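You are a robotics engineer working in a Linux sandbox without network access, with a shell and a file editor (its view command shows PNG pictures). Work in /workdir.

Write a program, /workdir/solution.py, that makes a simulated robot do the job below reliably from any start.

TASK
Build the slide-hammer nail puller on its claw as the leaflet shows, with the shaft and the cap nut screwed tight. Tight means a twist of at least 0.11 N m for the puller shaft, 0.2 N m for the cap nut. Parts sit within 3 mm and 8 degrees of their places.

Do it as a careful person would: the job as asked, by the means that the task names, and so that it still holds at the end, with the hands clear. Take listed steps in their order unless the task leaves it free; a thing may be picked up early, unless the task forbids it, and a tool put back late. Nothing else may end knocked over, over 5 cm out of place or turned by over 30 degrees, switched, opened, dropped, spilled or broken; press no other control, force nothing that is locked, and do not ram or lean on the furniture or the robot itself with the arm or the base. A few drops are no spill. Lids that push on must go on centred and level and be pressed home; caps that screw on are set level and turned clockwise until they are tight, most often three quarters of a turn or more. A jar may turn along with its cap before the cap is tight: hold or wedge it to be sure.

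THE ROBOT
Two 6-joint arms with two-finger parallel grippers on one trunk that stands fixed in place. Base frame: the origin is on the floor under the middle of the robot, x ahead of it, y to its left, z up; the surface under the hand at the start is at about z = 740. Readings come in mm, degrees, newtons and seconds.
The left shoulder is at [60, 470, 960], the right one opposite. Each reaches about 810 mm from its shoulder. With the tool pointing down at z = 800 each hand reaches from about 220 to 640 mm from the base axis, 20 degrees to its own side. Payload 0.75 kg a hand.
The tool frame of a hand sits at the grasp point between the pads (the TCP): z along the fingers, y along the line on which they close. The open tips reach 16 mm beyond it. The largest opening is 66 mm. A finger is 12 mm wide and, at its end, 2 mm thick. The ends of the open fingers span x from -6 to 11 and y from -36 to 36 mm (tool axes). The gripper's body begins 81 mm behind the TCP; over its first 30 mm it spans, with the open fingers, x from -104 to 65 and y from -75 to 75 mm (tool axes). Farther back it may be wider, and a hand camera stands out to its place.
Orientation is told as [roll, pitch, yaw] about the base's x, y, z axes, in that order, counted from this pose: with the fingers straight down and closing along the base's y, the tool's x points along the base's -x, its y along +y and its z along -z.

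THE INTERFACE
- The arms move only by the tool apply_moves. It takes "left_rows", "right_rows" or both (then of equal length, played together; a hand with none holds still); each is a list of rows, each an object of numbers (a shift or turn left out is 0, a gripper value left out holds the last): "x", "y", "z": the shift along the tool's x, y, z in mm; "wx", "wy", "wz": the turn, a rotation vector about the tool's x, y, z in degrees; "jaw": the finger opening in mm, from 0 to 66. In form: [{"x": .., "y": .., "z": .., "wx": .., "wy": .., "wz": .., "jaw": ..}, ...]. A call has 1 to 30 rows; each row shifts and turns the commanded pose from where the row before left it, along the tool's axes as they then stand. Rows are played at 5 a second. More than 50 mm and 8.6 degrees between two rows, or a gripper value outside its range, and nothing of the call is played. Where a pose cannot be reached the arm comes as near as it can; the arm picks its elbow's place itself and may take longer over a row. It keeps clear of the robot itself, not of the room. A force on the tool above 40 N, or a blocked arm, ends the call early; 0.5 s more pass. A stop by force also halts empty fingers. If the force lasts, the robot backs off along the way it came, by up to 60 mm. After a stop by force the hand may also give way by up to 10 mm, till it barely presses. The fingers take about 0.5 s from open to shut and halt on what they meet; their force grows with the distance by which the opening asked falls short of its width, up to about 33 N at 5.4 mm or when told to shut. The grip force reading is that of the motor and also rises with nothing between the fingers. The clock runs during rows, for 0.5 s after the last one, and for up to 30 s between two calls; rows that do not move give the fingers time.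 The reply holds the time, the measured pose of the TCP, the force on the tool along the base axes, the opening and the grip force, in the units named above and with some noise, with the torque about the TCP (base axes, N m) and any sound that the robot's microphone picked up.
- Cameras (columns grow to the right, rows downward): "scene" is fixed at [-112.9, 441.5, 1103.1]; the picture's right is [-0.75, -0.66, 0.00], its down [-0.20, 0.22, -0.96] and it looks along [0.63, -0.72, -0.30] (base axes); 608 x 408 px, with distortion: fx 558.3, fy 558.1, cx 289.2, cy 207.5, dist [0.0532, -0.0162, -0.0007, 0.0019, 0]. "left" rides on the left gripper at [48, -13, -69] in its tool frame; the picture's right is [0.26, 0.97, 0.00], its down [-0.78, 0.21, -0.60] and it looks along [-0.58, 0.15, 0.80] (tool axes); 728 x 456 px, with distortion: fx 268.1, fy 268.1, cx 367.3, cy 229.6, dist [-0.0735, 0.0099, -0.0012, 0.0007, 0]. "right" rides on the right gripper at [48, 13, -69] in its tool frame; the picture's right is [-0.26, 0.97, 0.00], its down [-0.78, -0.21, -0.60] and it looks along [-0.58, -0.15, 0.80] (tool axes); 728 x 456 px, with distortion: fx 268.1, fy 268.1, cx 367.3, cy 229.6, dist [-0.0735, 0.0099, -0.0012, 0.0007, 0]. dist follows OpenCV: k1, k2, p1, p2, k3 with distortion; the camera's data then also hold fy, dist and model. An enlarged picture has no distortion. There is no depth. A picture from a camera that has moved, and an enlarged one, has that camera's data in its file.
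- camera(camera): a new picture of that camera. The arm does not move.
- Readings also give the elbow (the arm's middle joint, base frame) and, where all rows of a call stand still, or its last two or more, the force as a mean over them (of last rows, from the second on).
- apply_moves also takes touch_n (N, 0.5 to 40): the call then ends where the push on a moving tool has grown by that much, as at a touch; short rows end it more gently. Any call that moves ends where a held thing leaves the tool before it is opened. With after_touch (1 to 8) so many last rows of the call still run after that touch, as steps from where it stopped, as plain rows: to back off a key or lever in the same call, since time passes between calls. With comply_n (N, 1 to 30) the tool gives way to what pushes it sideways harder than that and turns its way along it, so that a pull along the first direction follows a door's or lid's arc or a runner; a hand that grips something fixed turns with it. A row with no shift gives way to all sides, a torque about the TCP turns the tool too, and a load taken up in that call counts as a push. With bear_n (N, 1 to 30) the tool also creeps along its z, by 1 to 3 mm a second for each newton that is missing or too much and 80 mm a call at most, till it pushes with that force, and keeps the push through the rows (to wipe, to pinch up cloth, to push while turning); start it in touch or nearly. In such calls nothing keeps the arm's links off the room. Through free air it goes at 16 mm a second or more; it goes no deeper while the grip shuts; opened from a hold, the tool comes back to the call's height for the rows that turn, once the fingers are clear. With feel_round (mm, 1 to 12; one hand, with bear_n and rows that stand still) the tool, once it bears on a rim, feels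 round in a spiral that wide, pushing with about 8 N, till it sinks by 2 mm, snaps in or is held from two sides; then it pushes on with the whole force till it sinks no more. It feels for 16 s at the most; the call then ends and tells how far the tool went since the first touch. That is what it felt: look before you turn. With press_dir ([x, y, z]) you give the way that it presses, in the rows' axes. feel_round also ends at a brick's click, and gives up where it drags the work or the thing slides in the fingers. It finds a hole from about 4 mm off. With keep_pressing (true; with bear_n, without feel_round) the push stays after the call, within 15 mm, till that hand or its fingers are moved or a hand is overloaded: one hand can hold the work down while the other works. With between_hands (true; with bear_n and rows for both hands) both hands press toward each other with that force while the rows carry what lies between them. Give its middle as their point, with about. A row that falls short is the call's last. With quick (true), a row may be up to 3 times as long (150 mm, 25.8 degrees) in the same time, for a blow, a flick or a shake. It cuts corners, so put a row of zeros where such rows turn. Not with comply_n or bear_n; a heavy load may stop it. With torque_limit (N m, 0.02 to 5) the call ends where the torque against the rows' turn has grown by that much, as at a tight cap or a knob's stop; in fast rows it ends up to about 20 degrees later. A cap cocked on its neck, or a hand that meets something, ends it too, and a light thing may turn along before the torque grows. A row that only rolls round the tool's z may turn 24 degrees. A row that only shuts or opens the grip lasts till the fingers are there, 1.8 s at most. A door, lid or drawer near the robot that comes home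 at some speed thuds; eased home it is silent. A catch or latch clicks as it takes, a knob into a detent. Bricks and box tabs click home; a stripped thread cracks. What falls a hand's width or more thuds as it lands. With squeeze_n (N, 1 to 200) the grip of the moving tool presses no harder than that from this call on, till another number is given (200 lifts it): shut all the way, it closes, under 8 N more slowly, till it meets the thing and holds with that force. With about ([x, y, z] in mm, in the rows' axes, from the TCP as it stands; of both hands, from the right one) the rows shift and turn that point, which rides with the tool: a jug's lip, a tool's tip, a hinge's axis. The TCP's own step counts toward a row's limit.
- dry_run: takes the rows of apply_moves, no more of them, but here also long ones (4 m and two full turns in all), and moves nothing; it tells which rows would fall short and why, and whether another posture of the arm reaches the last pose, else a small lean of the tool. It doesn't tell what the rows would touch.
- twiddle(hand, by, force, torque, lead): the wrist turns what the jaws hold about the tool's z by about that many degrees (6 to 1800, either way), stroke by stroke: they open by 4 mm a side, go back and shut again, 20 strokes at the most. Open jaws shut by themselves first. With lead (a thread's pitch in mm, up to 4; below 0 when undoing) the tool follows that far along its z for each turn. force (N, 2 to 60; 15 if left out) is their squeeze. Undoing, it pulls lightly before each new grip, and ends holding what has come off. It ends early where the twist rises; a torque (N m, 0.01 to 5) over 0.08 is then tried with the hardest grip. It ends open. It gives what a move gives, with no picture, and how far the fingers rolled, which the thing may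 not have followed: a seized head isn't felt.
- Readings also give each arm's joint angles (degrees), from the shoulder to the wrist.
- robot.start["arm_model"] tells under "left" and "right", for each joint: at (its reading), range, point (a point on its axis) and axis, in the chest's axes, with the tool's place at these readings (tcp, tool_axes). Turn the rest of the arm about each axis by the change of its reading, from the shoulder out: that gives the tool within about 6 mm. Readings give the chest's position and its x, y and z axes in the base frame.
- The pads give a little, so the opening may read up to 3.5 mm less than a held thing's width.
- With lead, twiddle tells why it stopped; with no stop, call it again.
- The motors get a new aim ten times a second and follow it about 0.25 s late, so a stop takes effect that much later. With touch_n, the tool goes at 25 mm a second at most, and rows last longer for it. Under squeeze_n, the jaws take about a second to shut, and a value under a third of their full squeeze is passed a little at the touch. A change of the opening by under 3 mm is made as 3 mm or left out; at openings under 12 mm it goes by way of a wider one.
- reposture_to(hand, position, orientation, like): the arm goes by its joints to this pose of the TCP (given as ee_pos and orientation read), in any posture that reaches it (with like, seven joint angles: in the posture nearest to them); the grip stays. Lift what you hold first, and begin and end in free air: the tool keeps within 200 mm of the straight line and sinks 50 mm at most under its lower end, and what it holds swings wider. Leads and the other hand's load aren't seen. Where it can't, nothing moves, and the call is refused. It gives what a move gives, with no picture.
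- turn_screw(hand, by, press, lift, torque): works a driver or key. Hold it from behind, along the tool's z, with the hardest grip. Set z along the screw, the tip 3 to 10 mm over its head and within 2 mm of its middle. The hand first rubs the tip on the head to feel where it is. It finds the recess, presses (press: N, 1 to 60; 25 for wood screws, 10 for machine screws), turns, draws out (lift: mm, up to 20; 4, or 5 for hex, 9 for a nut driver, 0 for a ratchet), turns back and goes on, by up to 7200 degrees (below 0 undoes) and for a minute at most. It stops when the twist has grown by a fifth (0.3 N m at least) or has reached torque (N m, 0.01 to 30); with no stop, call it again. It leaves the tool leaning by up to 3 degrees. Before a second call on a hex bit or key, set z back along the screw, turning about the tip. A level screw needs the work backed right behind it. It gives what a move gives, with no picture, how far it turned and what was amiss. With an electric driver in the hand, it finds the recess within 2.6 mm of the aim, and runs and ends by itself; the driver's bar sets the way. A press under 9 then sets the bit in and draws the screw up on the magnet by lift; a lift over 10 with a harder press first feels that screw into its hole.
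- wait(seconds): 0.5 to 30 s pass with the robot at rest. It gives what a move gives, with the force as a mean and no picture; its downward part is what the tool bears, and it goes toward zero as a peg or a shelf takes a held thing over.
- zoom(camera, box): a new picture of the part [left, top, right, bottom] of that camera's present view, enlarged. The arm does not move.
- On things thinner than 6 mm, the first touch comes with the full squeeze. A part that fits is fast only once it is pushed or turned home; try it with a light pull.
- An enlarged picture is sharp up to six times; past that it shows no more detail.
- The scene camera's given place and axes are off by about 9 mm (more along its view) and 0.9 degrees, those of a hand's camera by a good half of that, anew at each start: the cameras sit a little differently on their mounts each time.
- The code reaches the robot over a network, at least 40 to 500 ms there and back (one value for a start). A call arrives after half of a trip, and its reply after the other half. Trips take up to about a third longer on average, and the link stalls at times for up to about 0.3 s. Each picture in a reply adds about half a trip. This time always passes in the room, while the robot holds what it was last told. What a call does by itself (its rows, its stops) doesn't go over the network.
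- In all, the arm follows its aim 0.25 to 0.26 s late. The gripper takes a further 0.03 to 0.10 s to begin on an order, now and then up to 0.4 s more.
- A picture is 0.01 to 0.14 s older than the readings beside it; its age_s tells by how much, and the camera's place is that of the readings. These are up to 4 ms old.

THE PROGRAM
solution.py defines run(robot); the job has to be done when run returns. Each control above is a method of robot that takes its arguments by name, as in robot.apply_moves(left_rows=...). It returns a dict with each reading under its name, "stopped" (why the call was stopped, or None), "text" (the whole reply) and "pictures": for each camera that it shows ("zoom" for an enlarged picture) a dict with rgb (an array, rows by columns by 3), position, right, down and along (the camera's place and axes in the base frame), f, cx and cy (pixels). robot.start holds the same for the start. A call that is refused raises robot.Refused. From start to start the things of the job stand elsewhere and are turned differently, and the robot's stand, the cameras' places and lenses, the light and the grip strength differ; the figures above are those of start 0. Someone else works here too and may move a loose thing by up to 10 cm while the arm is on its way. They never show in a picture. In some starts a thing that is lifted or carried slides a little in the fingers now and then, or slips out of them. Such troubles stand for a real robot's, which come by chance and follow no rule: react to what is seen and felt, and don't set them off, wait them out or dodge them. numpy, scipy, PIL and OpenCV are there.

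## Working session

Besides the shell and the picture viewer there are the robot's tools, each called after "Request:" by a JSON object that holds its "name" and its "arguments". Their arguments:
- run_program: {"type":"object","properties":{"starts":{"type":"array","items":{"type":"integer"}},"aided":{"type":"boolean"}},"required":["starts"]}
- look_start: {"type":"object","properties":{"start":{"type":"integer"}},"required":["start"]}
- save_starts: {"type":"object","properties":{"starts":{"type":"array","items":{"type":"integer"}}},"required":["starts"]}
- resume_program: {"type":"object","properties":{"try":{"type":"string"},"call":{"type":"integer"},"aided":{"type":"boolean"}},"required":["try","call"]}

Start 0 reads:
time: 0.0
left_ee_pos: [351.7, 9.2, 954.9]
left_orientation: [1.2, 0.9, -0.3]
left_wrist_force: [0.0, 0.2, -0.5]
left_wrist_torque: [-0.01, -0.01, -0.03]
left_opening: 66.1
left_grasp_force: 0.1
left_joint angles: [57.6, 44.0, 0.0, 42.1, 0.1, 95.3, 57.3]
left_elbow: [194.7, 257.8, 1134.0]
right_ee_pos: [302.4, -357.3, 1005.3]
right_orientation: [-0.3, 0.9, 0.0]
right_wrist_force: [-0.9, 1.0, 0.2]
right_wrist_torque: [-0.02, 0.02, 0.01]
right_opening: 66.1
right_grasp_force: 0.1
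right_joint angles: [24.9, -15.6, 0.0, 117.2, 0.1, 79.4, 24.8]
right_elbow: [38.9, -480.1, 1265.0]
chest position: [-0.1, 0.1, 960.1]
chest axes: [[1.0, 0.0, 0.0], [0.0, 1.0, 0.0], [0.0, 0.0, 1.0]]
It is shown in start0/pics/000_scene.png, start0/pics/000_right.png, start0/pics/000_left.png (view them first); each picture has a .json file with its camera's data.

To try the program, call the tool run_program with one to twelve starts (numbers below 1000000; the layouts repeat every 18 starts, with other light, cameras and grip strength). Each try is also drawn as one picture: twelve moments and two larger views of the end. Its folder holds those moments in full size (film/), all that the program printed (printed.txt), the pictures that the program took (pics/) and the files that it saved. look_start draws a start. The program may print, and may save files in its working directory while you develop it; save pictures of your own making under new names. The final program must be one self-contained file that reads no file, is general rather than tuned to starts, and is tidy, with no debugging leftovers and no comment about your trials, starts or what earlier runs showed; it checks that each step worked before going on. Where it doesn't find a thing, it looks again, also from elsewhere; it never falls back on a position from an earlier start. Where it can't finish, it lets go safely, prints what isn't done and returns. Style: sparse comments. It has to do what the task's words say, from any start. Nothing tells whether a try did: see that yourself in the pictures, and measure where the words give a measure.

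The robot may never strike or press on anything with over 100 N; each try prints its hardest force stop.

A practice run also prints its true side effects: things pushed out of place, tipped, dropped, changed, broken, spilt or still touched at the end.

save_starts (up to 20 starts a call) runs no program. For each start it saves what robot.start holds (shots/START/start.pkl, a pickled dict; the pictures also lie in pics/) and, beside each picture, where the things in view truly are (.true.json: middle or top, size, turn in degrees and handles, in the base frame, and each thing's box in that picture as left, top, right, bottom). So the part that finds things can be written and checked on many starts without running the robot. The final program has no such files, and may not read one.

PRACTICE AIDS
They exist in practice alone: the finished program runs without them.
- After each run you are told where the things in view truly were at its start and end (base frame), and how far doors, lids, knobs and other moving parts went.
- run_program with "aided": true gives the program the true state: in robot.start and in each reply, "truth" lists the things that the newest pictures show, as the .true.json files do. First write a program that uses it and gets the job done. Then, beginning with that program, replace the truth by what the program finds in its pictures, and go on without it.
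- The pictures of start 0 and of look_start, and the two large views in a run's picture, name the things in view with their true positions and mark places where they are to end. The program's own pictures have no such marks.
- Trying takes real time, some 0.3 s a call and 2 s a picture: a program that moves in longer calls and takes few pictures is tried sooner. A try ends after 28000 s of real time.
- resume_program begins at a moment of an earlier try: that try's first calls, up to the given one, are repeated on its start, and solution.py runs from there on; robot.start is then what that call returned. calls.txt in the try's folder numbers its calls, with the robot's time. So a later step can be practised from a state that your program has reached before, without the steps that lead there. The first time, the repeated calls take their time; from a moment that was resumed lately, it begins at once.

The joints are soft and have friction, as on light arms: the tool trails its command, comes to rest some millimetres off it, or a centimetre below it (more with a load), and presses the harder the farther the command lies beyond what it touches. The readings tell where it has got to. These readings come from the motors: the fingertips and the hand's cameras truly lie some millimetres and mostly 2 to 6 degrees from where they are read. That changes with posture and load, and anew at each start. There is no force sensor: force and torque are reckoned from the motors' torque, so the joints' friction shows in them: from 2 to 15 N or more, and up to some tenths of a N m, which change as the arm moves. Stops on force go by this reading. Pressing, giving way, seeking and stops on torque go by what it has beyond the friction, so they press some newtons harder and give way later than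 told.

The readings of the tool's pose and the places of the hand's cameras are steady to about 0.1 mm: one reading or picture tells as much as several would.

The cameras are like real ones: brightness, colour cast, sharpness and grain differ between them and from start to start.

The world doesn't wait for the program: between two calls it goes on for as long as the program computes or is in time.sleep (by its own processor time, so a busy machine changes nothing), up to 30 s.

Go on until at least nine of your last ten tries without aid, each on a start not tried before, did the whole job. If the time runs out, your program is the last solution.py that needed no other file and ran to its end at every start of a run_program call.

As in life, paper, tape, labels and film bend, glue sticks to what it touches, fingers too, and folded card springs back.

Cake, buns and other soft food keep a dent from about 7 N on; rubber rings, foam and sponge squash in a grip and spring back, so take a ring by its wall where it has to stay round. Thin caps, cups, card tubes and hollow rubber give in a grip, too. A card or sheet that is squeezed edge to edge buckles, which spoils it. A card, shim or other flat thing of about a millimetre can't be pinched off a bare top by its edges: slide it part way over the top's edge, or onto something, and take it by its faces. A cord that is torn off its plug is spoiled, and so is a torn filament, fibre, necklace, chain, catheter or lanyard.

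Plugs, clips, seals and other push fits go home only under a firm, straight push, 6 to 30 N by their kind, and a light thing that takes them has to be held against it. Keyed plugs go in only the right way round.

```bash
cd /workdir; ls -laR . | head -50; for f in start0/pics/*.json; do echo $f; cat $f; echo; done; nproc; free -g; python3 -V; pip list 2>/dev/null
```

```text
.:
total 16
drwxr-xr-x  4 agent agent 4096 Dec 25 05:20 .
drwxr-xr-x 22 root  root  4096 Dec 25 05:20 ..
drwxr-xr-x  2 agent agent 4096 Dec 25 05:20 pics
drwxr-xr-x  3 agent agent 4096 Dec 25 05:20 start0

./pics:
total 8
drwxr-xr-x 2 agent agent 4096 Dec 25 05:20 .
drwxr-xr-x 4 agent agent 4096 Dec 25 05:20 ..

./start0:
total 12
drwxr-xr-x 3 agent agent 4096 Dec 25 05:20 .
drwxr-xr-x 4 agent agent 4096 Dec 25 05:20 ..
drwxr-xr-x 2 agent agent 4096 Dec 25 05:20 pics

./start0/pics:
total 1372
drwxr-xr-x 2 agent agent   4096 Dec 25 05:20 .
drwxr-xr-x 3 agent agent   4096 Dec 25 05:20 ..
-rw-r--r-- 1 agent agent    273 Jan  1  1970 000_left.json
-rw-r--r-- 1 agent agent 492729 Jan  1  1970 000_left.png
-rw-r--r-- 1 agent agent    276 Jan  1  1970 000_right.json
-rw-r--r-- 1 agent agent 456617 Jan  1  1970 000_right.png
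-rw-r--r-- 1 agent agent    276 Jan  1  1970 000_scene.json
-rw-r--r-- 1 agent agent 429643 Jan  1  1970 000_scene.png
start0/pics/000_left.json
{"position": [304.8, -4.0, 1023.7], "right": [-0.2512, 0.9676, 0.0239], "down": [0.7852, 0.1893, 0.5896], "along": [0.566, 0.1669, -0.8074], "f": 268.1, "cx": 367.3, "cy": 229.6, "fy": 268.1, "dist": [-0.0735, 0.0099, -0.0012, 0.0007, 0], "model": "radial", "age_s": 0.091}
start0/pics/000_right.json
{"position": [255.7, -344.1, 1074.4], "right": [0.2556, 0.9668, -0.009], "down": [0.7844, -0.2019, 0.5865], "along": [0.5651, -0.157, -0.8099], "f": 268.1, "cx": 367.3, "cy": 229.6, "fy": 268.1, "dist": [-0.0735, 0.0099, -0.0012, 0.0007, 0], "model": "radial", "age_s": 0.099}
start0/pics/000_scene.json
{"position": [-112.9, 441.5, 1103.1], "right": [-0.7509, -0.6604, 0.0], "down": [-0.1955, 0.2223, -0.9552], "along": [0.6308, -0.7172, -0.296], "f": 558.3, "cx": 289.2, "cy": 207.5, "fy": 558.1, "dist": [0.0532, -0.0162, -0.0007, 0.0019, 0], "model": "radial", "age_s": 0.096}
2
               total        used        free      shared  buff/cache   available
Mem:               3           0           3           0           0           3
Swap:              0           0           0
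Python 3.13.15
```

View /workdir/start0/pics/000_scene.png

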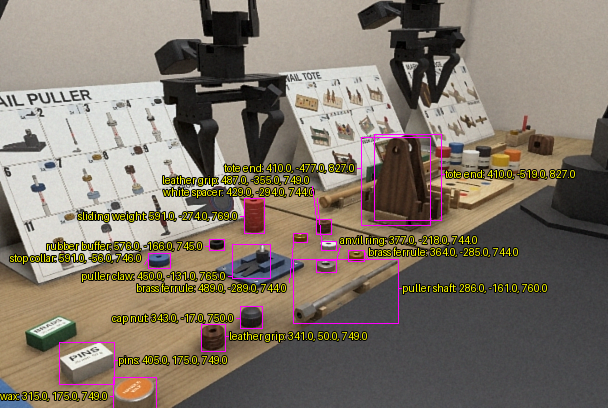

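View /workdir/start0/pics/000_right.png

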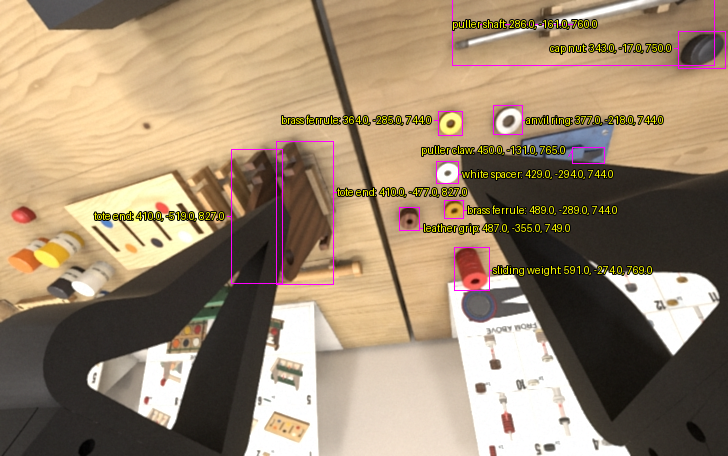

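View /workdir/start0/pics/000_left.png

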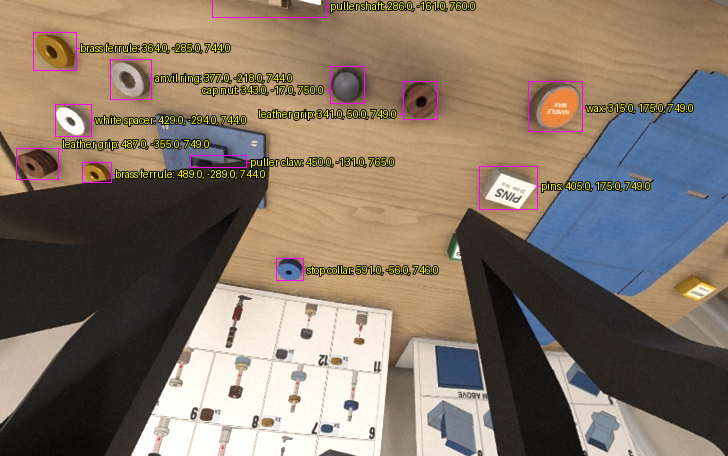

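Request:
{"name": "save_starts", "arguments": {"starts": [0,1,2,3,4,5,6,7,8,9,10,11,12,13,14,15,16,17]}}

```text
shots/0: start.pkl, pics/000_scene.true.json, pics/000_right.true.json, pics/000_left.true.json
shots/1: start.pkl, pics/000_scene.true.json, pics/000_right.true.json, pics/000_left.true.json
shots/2: start.pkl, pics/000_scene.true.json, pics/000_right.true.json, pics/000_left.true.json
shots/3: start.pkl, pics/000_scene.true.json, pics/000_right.true.json, pics/000_left.true.json
shots/4: start.pkl, pics/000_scene.true.json, pics/000_right.true.json, pics/000_left.true.json
shots/5: start.pkl, pics/000_scene.true.json, pics/000_right.true.json, pics/000_left.true.json
shots/6: start.pkl, pics/000_scene.true.json, pics/000_right.true.json, pics/000_left.true.json
shots/7: start.pkl, pics/000_scene.true.json, pics/000_right.true.json, pics/000_left.true.json
shots/8: start.pkl, pics/000_scene.true.json, pics/000_right.true.json, pics/000_left.true.json
shots/9: start.pkl, pics/000_scene.true.json, pics/000_right.true.json, pics/000_left.true.json
shots/10: start.pkl, pics/000_scene.true.json, pics/000_right.true.json, pics/000_left.true.json
shots/11: start.pkl, pics/000_scene.true.json, pics/000_right.true.json, pics/000_left.true.json
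shots/12: start.pkl, pics/000_scene.true.json, pics/000_right.true.json, pics/000_left.true.json
shots/13: start.pkl, pics/000_scene.true.json, pics/000_right.true.json, pics/000_left.true.json
shots/14: start.pkl, pics/000_scene.true.json, pics/000_right.true.json, pics/000_left.true.json
shots/15: start.pkl, pics/000_scene.true.json, pics/000_right.true.json, pics/000_left.true.json
shots/16: start.pkl, pics/000_scene.true.json, pics/000_right.true.json, pics/000_left.true.json
shots/17: start.pkl, pics/000_scene.true.json, pics/000_right.true.json, pics/000_left.true.json
```

```bash
cd /workdir; cat > solution.py <<'E'
import pickle
def run(robot):
    s = robot.start
    print({k:v for k,v in s.items() if k not in('pictures',)})
    print([m for m in dir(robot) if not m.startswith('_')])
    for box in ([0,80,260,290],[0,100,130,200],[100,90,230,190],[0,180,130,280],[110,160,240,260],[220,230,320,300],[280,240,410,330]):
        r = robot.zoom(camera='scene', box=box)
        print(r['text'])
        print({k:(v if k!='rgb' else v.shape) for k,v in r['pictures']['zoom'].items()})
    r = robot.zoom(camera='left', box=[140,270,400,456])
    print({k:(v if k!='rgb' else v.shape) for k,v in r['pictures']['zoom'].items()})
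E
```

```text
(no output)
```

Request:
{"name": "run_program", "arguments": {"starts": [0], "aided": true}}

```text
start 0: the program ran to its end; ended at 2 s after 8 calls; force stops 0; side effects: none; picture: runs/002_start0/film.png
truly, at the start (base frame, mm): anvil ring middle [377.0, -218.0, 744.0], turned -48.0 degrees; rubber buffer middle [576.0, -166.0, 745.0], turned 172.0 degrees; sliding weight middle [591.0, -274.0, 769.0], turned -4.0 degrees; stop collar middle [591.0, -56.0, 746.0], turned -120.0 degrees; brass ferrule middle [364.0, -285.0, 744.0], turned -63.0 degrees; leather grip middle [341.0, 50.0, 749.0], turned -34.0 degrees; white spacer middle [429.0, -294.0, 744.0], turned 81.0 degrees; leather grip middle [487.0, -355.0, 749.0], turned -12.0 degrees; brass ferrule middle [489.0, -289.0, 744.0], turned 21.0 degrees; puller shaft middle [286.0, -161.0, 760.0], turned 180.0 degrees; cap nut middle [343.0, -17.0, 750.0], turned 81.0 degrees; tote end middle [410.0, -477.0, 827.0], turned -90.0 degrees; puller claw middle [450.0, -131.0, 765.0], turned -90.0 degrees; wax middle [315.0, 175.0, 749.0], turned -78.0 degrees; pins middle [405.0, 175.0, 749.0], turned -95.0 degrees; tote end middle [410.0, -519.0, 827.0], turned -90.0 degrees
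truly, at the end (base frame, mm): anvil ring middle [377.0, -218.0, 744.0], turned -48.0 degrees; rubber buffer middle [576.0, -166.0, 745.0], turned 172.0 degrees; sliding weight middle [591.0, -274.0, 769.0], turned -4.0 degrees; stop collar middle [591.0, -56.0, 746.0], turned -120.0 degrees; brass ferrule middle [364.0, -285.0, 744.0], turned -63.0 degrees; leather grip middle [341.0, 50.0, 749.0], turned -34.0 degrees; white spacer middle [429.0, -294.0, 744.0], turned 81.0 degrees; leather grip middle [487.0, -355.0, 749.0], turned -12.0 degrees; brass ferrule middle [489.0, -289.0, 744.0], turned 21.0 degrees; puller shaft middle [286.0, -161.0, 760.0], turned 180.0 degrees; cap nut middle [343.0, -17.0, 750.0], turned 81.0 degrees; tote end middle [410.0, -477.0, 827.0], turned -90.0 degrees; puller claw middle [450.0, -131.0, 765.0], turned -90.0 degrees; wax middle [315.0, 175.0, 749.0], turned -78.0 degrees; pins middle [405.0, 175.0, 749.0], turned -95.0 degrees; tote end middle [410.0, -519.0, 827.0], turned -90.0 degrees
1], 'tool_axes': [[-0.9999, -0.0003, 0.0155], [-0.0004, 1.0, -0.0055], [-0.0155, -0.0055, -0.9999]]}}}
['Refused', 'start']
1.95 times; it has an f, cx and cy of its own
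{'position': array([-112.9,  441.5, 1103.1]), 'right': array([-0.7509, -0.6604,  0.    ]), 'down': array([-0.1955,  0.2223, -0.9552]), 'along': array([ 0.6308, -0.7172, -0.296 ]), 'f': 1091.0, 'cx': 612.1, 'cy': 248.3, 'age_s': 0.082, 'rgb': (410, 608, 3)}
4.11 times; it has an f, cx and cy of its own
{'position': array([-112.9,  441.5, 1103.1]), 'right': array([-0.7509, -0.6604,  0.    ]), 'down': array([-0.1955,  0.2223, -0.9552]), 'along': array([ 0.6308, -0.7172, -0.296 ]), 'f': 2297.0, 'cx': 1219.0, 'cy': 439.7, 'age_s': 0.091, 'rgb': (410, 608, 3)}
4.10 times; it has an f, cx and cy of its own
{'position': array([-112.9,  441.5, 1103.1]), 'right': array([-0.7509, -0.6604,  0.    ]), 'down': array([-0.1955,  0.2223, -0.9552]), 'along': array([ 0.6308, -0.7172, -0.296 ]), 'f': 2291.3, 'cx': 811.9, 'cy': 481.0, 'age_s': 0.11, 'rgb': (410, 608, 3)}
4.11 times; it has an f, cx and cy of its own
{'position': array([-112.9,  441.5, 1103.1]), 'right': array([-0.7509, -0.6604,  0.    ]), 'down': array([-0.1955,  0.2223, -0.9552]), 'along': array([ 0.6308, -0.7172, -0.296 ]), 'f': 2293.1, 'cx': 1217.9, 'cy': 112.5, 'age_s': 0.096, 'rgb': (410, 608, 3)}
4.10 times; it has an f, cx and cy of its own
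{'position': array([-112.9,  441.5, 1103.1]), 'right': array([-0.7509, -0.6604,  0.    ]), 'down': array([-0.1955,  0.2223, -0.9552]), 'along': array([ 0.6308, -0.7172, -0.296 ]), 'f': 2287.4, 'cx': 770.5, 'cy': 194.4, 'age_s': 0.081, 'rgb': (410, 608, 3)}
5.86 times; it has an f, cx and cy of its own
{'position': array([-112.9,  441.5, 1103.1]), 'right': array([-0.7509, -0.6604,  0.    ]), 'down': array([-0.1955,  0.2223, -0.9552]), 'along': array([ 0.6308, -0.7172, -0.296 ]), 'f': 3270.6, 'cx': 416.3, 'cy': -132.1, 'age_s': 0.087, 'rgb': (410, 608, 3)}
4.56 times; it has an f, cx and cy of its own
{'position': array([-112.9,  441.5, 1103.1]), 'right': array([-0.7509, -0.6604,  0.    ]), 'down': array([-0.1955,  0.2223, -0.9552]), 'along': array([ 0.6308, -0.7172, -0.296 ]), 'f': 2546.1, 'cx': 50.5, 'cy': -148.0, 'age_s': 0.092, 'rgb': (410, 608, 3)}
{'position': array([ 304.4,   -4. , 1023.9]), 'right': array([-0.251 ,  0.9676,  0.0241]), 'down': array([0.7867, 0.1894, 0.5875]), 'along': array([ 0.564 ,  0.1665, -0.8089]), 'f': 571.8, 'cx': 597.9, 'cy': -86.5, 'age_s': 0.103, 'rgb': (453, 728, 3)}
```

```bash
cd /workdir; ls -R runs | head -60; cat runs/002_start0/printed.txt; cat runs/002_start0/calls.txt; cat shots/0/pics/000_scene.true.json
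```

```text
runs:
002_start0

runs/002_start0:
calls.txt
film
film.png
pics
printed.txt
solution.py

runs/002_start0/film:
00_0s.png
01_0s.png
02_0s.png
03_0s.png
04_0s.png
05_0s.png
06_2s.png
07_2s.png
08_2s.png
09_2s.png
10_2s.png
11_2s.png

runs/002_start0/pics:
000_left.json
000_left.png
000_right.json
000_right.png
000_scene.json
000_scene.png
001_zoom.json
001_zoom.png
002_zoom.json
002_zoom.png
003_zoom.json
003_zoom.png
004_zoom.json
004_zoom.png
005_zoom.json
005_zoom.png
006_zoom.json
006_zoom.png
007_zoom.json
007_zoom.png
008_zoom.json
008_zoom.png
{'stopped': None, 'text': 'time: 0.0\nleft_ee_pos: [351.7, 9.2, 954.9]\nleft_orientation: [1.2, 0.9, -0.3]\nleft_wrist_force: [0.0, 0.2, -0.5]\nleft_wrist_torque: [-0.01, -0.01, -0.03]\nleft_opening: 66.1\nleft_grasp_force: 0.1\nleft_joint angles: [57.6, 44.0, 0.0, 42.1, 0.1, 95.3, 57.3]\nleft_elbow: [194.7, 257.8, 1134.0]\nright_ee_pos: [302.4, -357.3, 1005.3]\nright_orientation: [-0.3, 0.9, 0.0]\nright_wrist_force: [-0.9, 1.0, 0.2]\nright_wrist_torque: [-0.02, 0.02, 0.01]\nright_opening: 66.1\nright_grasp_force: 0.1\nright_joint angles: [24.9, -15.6, 0.0, 117.2, 0.1, 79.4, 24.8]\nright_elbow: [38.9, -480.1, 1265.0]\nchest position: [-0.1, 0.1, 960.1]\nchest axes: [[1.0, 0.0, 0.0], [0.0, 1.0, 0.0], [0.0, 0.0, 1.0]]', 'time': 0.0, 'left_ee_pos': [351.7, 9.2, 954.9], 'left_orientation': [1.2, 0.9, -0.3], 'left_wrist_force': [0.0, 0.2, -0.5], 'left_wrist_torque': [-0.01, -0.01, -0.03], 'left_opening': 66.1, 'left_grasp_force': 0.1, 'left_joint angles': [57.6, 44.0, 0.0, 42.1, 0.1, 95.3, 57.3], 'left_elbow': [194.7, 257.8, 1134.0], 'right_ee_pos': [302.4, -357.3, 1005.3], 'right_orientation': [-0.3, 0.9, 0.0], 'right_wrist_force': [-0.9, 1.0, 0.2], 'right_wrist_torque': [-0.02, 0.02, 0.01], 'right_opening': 66.1, 'right_grasp_force':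 0.1, 'right_joint angles': [24.9, -15.6, 0.0, 117.2, 0.1, 79.4, 24.8], 'right_elbow': [38.9, -480.1, 1265.0], 'chest position': [-0.1, 0.1, 960.1], 'chest axes': [[1.0, 0.0, 0.0], [0.0, 1.0, 0.0], [0.0, 0.0, 1.0]], 'truth': [{'name': 'anvil ring', 'centre': [377.0, -218.0, 744.0], 'size': [30.0, 30.0, 9.0], 'yaw': -48.0, 'tilt': 0, 'foot_top_z': [740.0, 749.0]}, {'name': 'rubber buffer', 'centre': [576.0, -166.0, 745.0], 'size': [26.0, 26.0, 10.0], 'yaw': 172.0, 'tilt': 0, 'foot_top_z': [740.0, 750.0]}, {'name': 'sliding weight', 'centre': [591.0, -274.0, 769.0], 'size': [38.0, 38.0, 58.0], 'yaw': -4.0, 'tilt': 0, 'foot_top_z': [740.0, 798.0]}, {'name': 'stop collar', 'centre': [591.0, -56.0, 746.0], 'size': [34.0, 34.0, 12.0], 'yaw': -120.0, 'tilt': 0, 'foot_top_z': [740.0, 752.0]}, {'name': 'brass ferrule', 'centre': [364.0, -285.0, 744.0], 'size': [26.0, 26.0, 9.0], 'yaw': -63.0, 'tilt': 0, 'foot_top_z': [740.0, 749.0]}, {'name': 'leather grip', 'centre': [341.0, 50.0, 749.0], 'size': [28.0, 28.0, 19.0], 'yaw': -34.0, 'tilt': 0, 'foot_top_z': [740.0, 759.0]}, {'name': 'white spacer', 'centre': [429.0, -294.0, 744.0], 'size': [28.0, 28.0, 8.0], 'yaw': 81.0, 'tilt': 0, 'foot_top_z': [740.0, 748.0]}, {'name': 'leather grip', 'centre': [487.0, -355.0, 749.0], 'size': [28.0, 28.0, 19.0], 'yaw': -12.0, 'tilt': 0, 'foot_top_z': [740.0, 759.0]}, {'name': 'brass ferrule', 'centre': [489.0, -289.0, 744.0], 'size': [26.0, 26.0, 9.0], 'yaw': 21.0, 'tilt': 0, 'foot_top_z': [740.0, 749.0]}, {'name': 'puller shaft', 'centre': [286.0, -161.0, 760.0], 'size': [17.0, 20.0, 231.0], 'yaw': 180.0, 'tilt': 90, 'foot_top_z': [751.0, 769.0]}, {'name': 'cap nut', 'centre': [343.0, -17.0, 750.0], 'size': [28.0, 28.0, 20.0], 'yaw': 81.0, 'tilt': 0, 'foot_top_z': [740.0, 760.0]}, {'name': 'tote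 end', 'centre': [410.0, -477.0, 827.0], 'size': [12.0, 144.0, 166.0], 'yaw': -90.0, 'tilt': 0, 'foot_top_z': [744.0, 910.0]}, {'name': 'puller claw', 'centre': [450.0, -131.0, 765.0], 'size': [66.0, 32.0, 34.0], 'yaw': -90.0, 'tilt': 0, 'foot_top_z': [748.0, 782.0]}, {'name': 'wax', 'centre': [315.0, 175.0, 749.0], 'size': [40.0, 40.0, 18.0], 'yaw': -78.0, 'tilt': 0, 'foot_top_z': [740.0, 758.0]}, {'name': 'pins', 'centre': [405.0, 175.0, 749.0], 'size': [46.0, 32.0, 18.0], 'yaw': -95.0, 'tilt': 0, 'foot_top_z': [740.0, 758.0]}, {'name': 'tote end', 'centre': [410.0, -519.0, 827.0], 'size': [12.0, 144.0, 166.0], 'yaw': -90.0, 'tilt': 0, 'foot_top_z': [744.0, 910.0]}], 'arm_model': {'left': {'at': [57.62, 44.03, 0.0, 42.12, 0.13, 95.34, 57.3], 'range': [[-175.0, 175.0], [-104.0, 70.0], [0.0, 0.0], [2.0, 178.0], [-175.0, 175.0], [-105.0, 126.0], [-175.0, 175.0]], 'point': [[60.0, 470.0, -48.1], [60.0, 470.0, 0.0], [60.0, 470.0, 0.0], [194.6, 257.7, 174.3], [301.5, 89.2, 187.7], [354.9, 4.9, 194.4], [353.2, 7.1, 89.7]], 'axis': [[0.0, 0.0, -1.0], [0.8445, 0.5355, 0.0], [0.0, 0.0, 0.0], [0.8445, 0.5355, 0.0], [-0.5343, 0.8426, -0.067], [0.8446, 0.5354, -0.0023], [0.016, -0.0209, 0.9997]], 'slides': [False, False, False, False, False, False, False], 'tcp': [351.8, 9.1, -5.3], 'tool_axes': [[-0.9999, 0.0049, 0.0153], [0.0052, 0.9998, 0.0208], [-0.0152, 0.0209, -0.9997]]}, 'right': {'at': [24.86, -15.6, 0.0, 117.17, 0.11, 79.41, 24.77], 'range': [[-175.0, 175.0], [-104.0, 70.0], [0.0, 0.0], [2.0, 178.0], [-175.0, 175.0], [-105.0, 126.0], [-175.0, 175.0]], 'point': [[60.0, -470.0, -48.0], [60.0, -470.0, 0.0], [60.0, -470.0, 0.0], [38.8, -479.8, 305.0], [216.6, -397.4, 264.8], [305.5, -356.2, 244.8], [303.8, -356.8, 140.1]], 'axis': [[0.0, 0.0, 1.0], [-0.4204, 0.9073, 0.0], [0.0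, 0.0, 0.0], [-0.4204, 0.9073, 0.0], [0.8889, 0.4119, -0.2006], [-0.4201, 0.9075, 0.0018], [-0.0163, -0.0055, -0.9999]], 'slides': [False, False, False, False, False, False, False], 'tcp': [302.3, -357.3, 45.1], 'tool_axes': [[-0.9999, -0.0003, 0.0155], [-0.0004, 1.0, -0.0055], [-0.0155, -0.0055, -0.9999]]}}}
['Refused', 'start']
1.95 times; it has an f, cx and cy of its own
{'position': array([-112.9,  441.5, 1103.1]), 'right': array([-0.7509, -0.6604,  0.    ]), 'down': array([-0.1955,  0.2223, -0.9552]), 'along': array([ 0.6308, -0.7172, -0.296 ]), 'f': 1091.0, 'cx': 612.1, 'cy': 248.3, 'age_s': 0.082, 'rgb': (410, 608, 3)}
4.11 times; it has an f, cx and cy of its own
{'position': array([-112.9,  441.5, 1103.1]), 'right': array([-0.7509, -0.6604,  0.    ]), 'down': array([-0.1955,  0.2223, -0.9552]), 'along': array([ 0.6308, -0.7172, -0.296 ]), 'f': 2297.0, 'cx': 1219.0, 'cy': 439.7, 'age_s': 0.091, 'rgb': (410, 608, 3)}
4.10 times; it has an f, cx and cy of its own
{'position': array([-112.9,  441.5, 1103.1]), 'right': array([-0.7509, -0.6604,  0.    ]), 'down': array([-0.1955,  0.2223, -0.9552]), 'along': array([ 0.6308, -0.7172, -0.296 ]), 'f': 2291.3, 'cx': 811.9, 'cy': 481.0, 'age_s': 0.11, 'rgb': (410, 608, 3)}
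4.11 times; it has an f, cx and cy of its own
{'position': array([-112.9,  441.5, 1103.1]), 'right': array([-0.7509, -0.6604,  0.    ]), 'down': array([-0.1955,  0.2223, -0.9552]), 'along': array([ 0.6308, -0.7172, -0.296 ]), 'f': 2293.1, 'cx': 1217.9, 'cy': 112.5, 'age_s': 0.096, 'rgb': (410, 608, 3)}
4.10 times; it has an f, cx and cy of its own
{'position': array([-112.9,  441.5, 1103.1]), 'right': array([-0.7509, -0.6604,  0.    ]), 'down': array([-0.1955,  0.2223, -0.9552]), 'along': array([ 0.6308, -0.7172, -0.296 ]), 'f': 2287.4, 'cx': 770.5, 'cy': 194.4, 'age_s': 0.081, 'rgb': (410, 608, 3)}
5.86 times; it has an f, cx and cy of its own
{'position': array([-112.9,  441.5, 1103.1]), 'right': array([-0.7509, -0.6604,  0.    ]), 'down': array([-0.1955,  0.2223, -0.9552]), 'along': array([ 0.6308, -0.7172, -0.296 ]), 'f': 3270.6, 'cx': 416.3, 'cy': -132.1, 'age_s': 0.087, 'rgb': (410, 608, 3)}
4.56 times; it has an f, cx and cy of its own
{'position': array([-112.9,  441.5, 1103.1]), 'right': array([-0.7509, -0.6604,  0.    ]), 'down': array([-0.1955,  0.2223, -0.9552]), 'along': array([ 0.6308, -0.7172, -0.296 ]), 'f': 2546.1, 'cx': 50.5, 'cy': -148.0, 'age_s': 0.092, 'rgb': (410, 608, 3)}
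{'position': array([ 304.4,   -4. , 1023.9]), 'right': array([-0.251 ,  0.9676,  0.0241]), 'down': array([0.7867, 0.1894, 0.5875]), 'along': array([ 0.564 ,  0.1665, -0.8089]), 'f': 571.8, 'cx': 597.9, 'cy': -86.5, 'age_s': 0.103, 'rgb': (453, 728, 3)}
1 0.1 s zoom
2 0.3 s zoom
3 0.6 s zoom
4 0.8 s zoom
5 1.0 s zoom
6 1.2 s zoom
7 1.5 s zoom
8 1.7 s zoom
{"time_s": 0.0, "things": [{"name": "anvil ring", "centre": [377.0, -218.0, 744.0], "size": [30.0, 30.0, 9.0], "yaw": -48.0, "tilt": 0, "foot_top_z": [740.0, 749.0], "box": [316, 260, 336, 272]}, {"name": "rubber buffer", "centre": [576.0, -166.0, 745.0], "size": [26.0, 26.0, 10.0], "yaw": 172.0, "tilt": 0, "foot_top_z": [740.0, 750.0], "box": [209, 239, 224, 250]}, {"name": "sliding weight", "centre": [591.0, -274.0, 769.0], "size": [38.0, 38.0, 58.0], "yaw": -4.0, "tilt": 0, "foot_top_z": [740.0, 798.0], "box": [244, 198, 264, 233]}, {"name": "stop collar", "centre": [591.0, -56.0, 746.0], "size": [34.0, 34.0, 12.0], "yaw": -120.0, "tilt": 0, "foot_top_z": [740.0, 752.0], "box": [148, 253, 170, 268]}, {"name": "brass ferrule", "centre": [364.0, -285.0, 744.0], "size": [26.0, 26.0, 9.0], "yaw": -63.0, "tilt": 0, "foot_top_z": [740.0, 749.0], "box": [348, 250, 364, 261]}, {"name": "leather grip", "centre": [341.0, 50.0, 749.0], "size": [28.0, 28.0, 19.0], "yaw": -34.0, "tilt": 0, "foot_top_z": [740.0, 759.0], "box": [201, 324, 225, 351]}, {"name": "white spacer", "centre": [429.0, -294.0, 744.0], "size": [28.0, 28.0, 8.0], "yaw": 81.0, "tilt": 0, "foot_top_z": [740.0, 748.0], "box": [321, 241, 336, 250]}, {"name": "leather grip", "centre": [487.0, -355.0, 749.0], "size": [28.0, 28.0, 19.0], "yaw": -12.0, "tilt": 0, "foot_top_z": [740.0, 759.0], "box": [316, 219, 331, 234]}, {"name": "brass ferrule", "centre": [489.0, -289.0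, 744.0], "size": [26.0, 26.0, 9.0], "yaw": 21.0, "tilt": 0, "foot_top_z": [740.0, 749.0], "box": [293, 233, 307, 242]}, {"name": "puller shaft", "centre": [286.0, -161.0, 760.0], "size": [17.0, 20.0, 231.0], "yaw": 180.0, "tilt": 90, "foot_top_z": [751.0, 769.0], "box": [293, 259, 398, 323]}, {"name": "cap nut", "centre": [343.0, -17.0, 750.0], "size": [28.0, 28.0, 20.0], "yaw": 81.0, "tilt": 0, "foot_top_z": [740.0, 760.0], "box": [240, 306, 262, 328]}, {"name": "tote end", "centre": [410.0, -477.0, 827.0], "size": [12.0, 144.0, 166.0], "yaw": -90.0, "tilt": 0, "foot_top_z": [744.0, 910.0], "box": [361, 137, 430, 225]}, {"name": "puller claw", "centre": [450.0, -131.0, 765.0], "size": [66.0, 32.0, 34.0], "yaw": -90.0, "tilt": 0, "foot_top_z": [748.0, 782.0], "box": [232, 244, 270, 278]}, {"name": "wax", "centre": [315.0, 175.0, 749.0], "size": [40.0, 40.0, 18.0], "yaw": -78.0, "tilt": 0, "foot_top_z": [740.0, 758.0], "box": [113, 377, 156, 416]}, {"name": "pins", "centre": [405.0, 175.0, 749.0], "size": [46.0, 32.0, 18.0], "yaw": -95.0, "tilt": 0, "foot_top_z": [740.0, 758.0], "box": [59, 342, 114, 384]}, {"name": "tote end", "centre": [410.0, -519.0, 827.0], "size": [12.0, 144.0, 166.0], "yaw": -90.0, "tilt": 0, "foot_top_z": [744.0, 910.0], "box": [374, 134, 441, 220]}]}
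```

```bash
cd /workdir; mkdir -p tools; cat > tools/mont.py <<'E'
import sys
from PIL import Image, ImageDraw
def mont(paths, out, cols=2, scale=1.0, label=True):
    ims=[Image.open(p).convert('RGB') for p in paths]
    ims=[i.resize((int(i.width*scale),int(i.height*scale)),Image.LANCZOS) for i in ims]
    w=max(i.width for i in ims);h=max(i.height for i in ims)
    rows=(len(ims)+cols-1)//cols
    M=Image.new('RGB',(w*cols,h*rows))
    for k,i in enumerate(ims):
        if label: ImageDraw.Draw(i).text((3,3),'/'.join(paths[k].split('/')[-3::2]),fill=(255,0,255))
        M.paste(i,((k%cols)*w,(k//cols)*h))
    M.save(out)
if __name__=='__main__':
    mont(sys.argv[4:],sys.argv[1],int(sys.argv[2]),float(sys.argv[3]))
E
python3 tools/mont.py /tmp/a.png 2 1.3 runs/002_start0/pics/00[2345]_zoom.png; python3 tools/mont.py /tmp/b.png 2 1.2 runs/002_start0/pics/00[1678]_zoom.png
```

```text
(no output)
```

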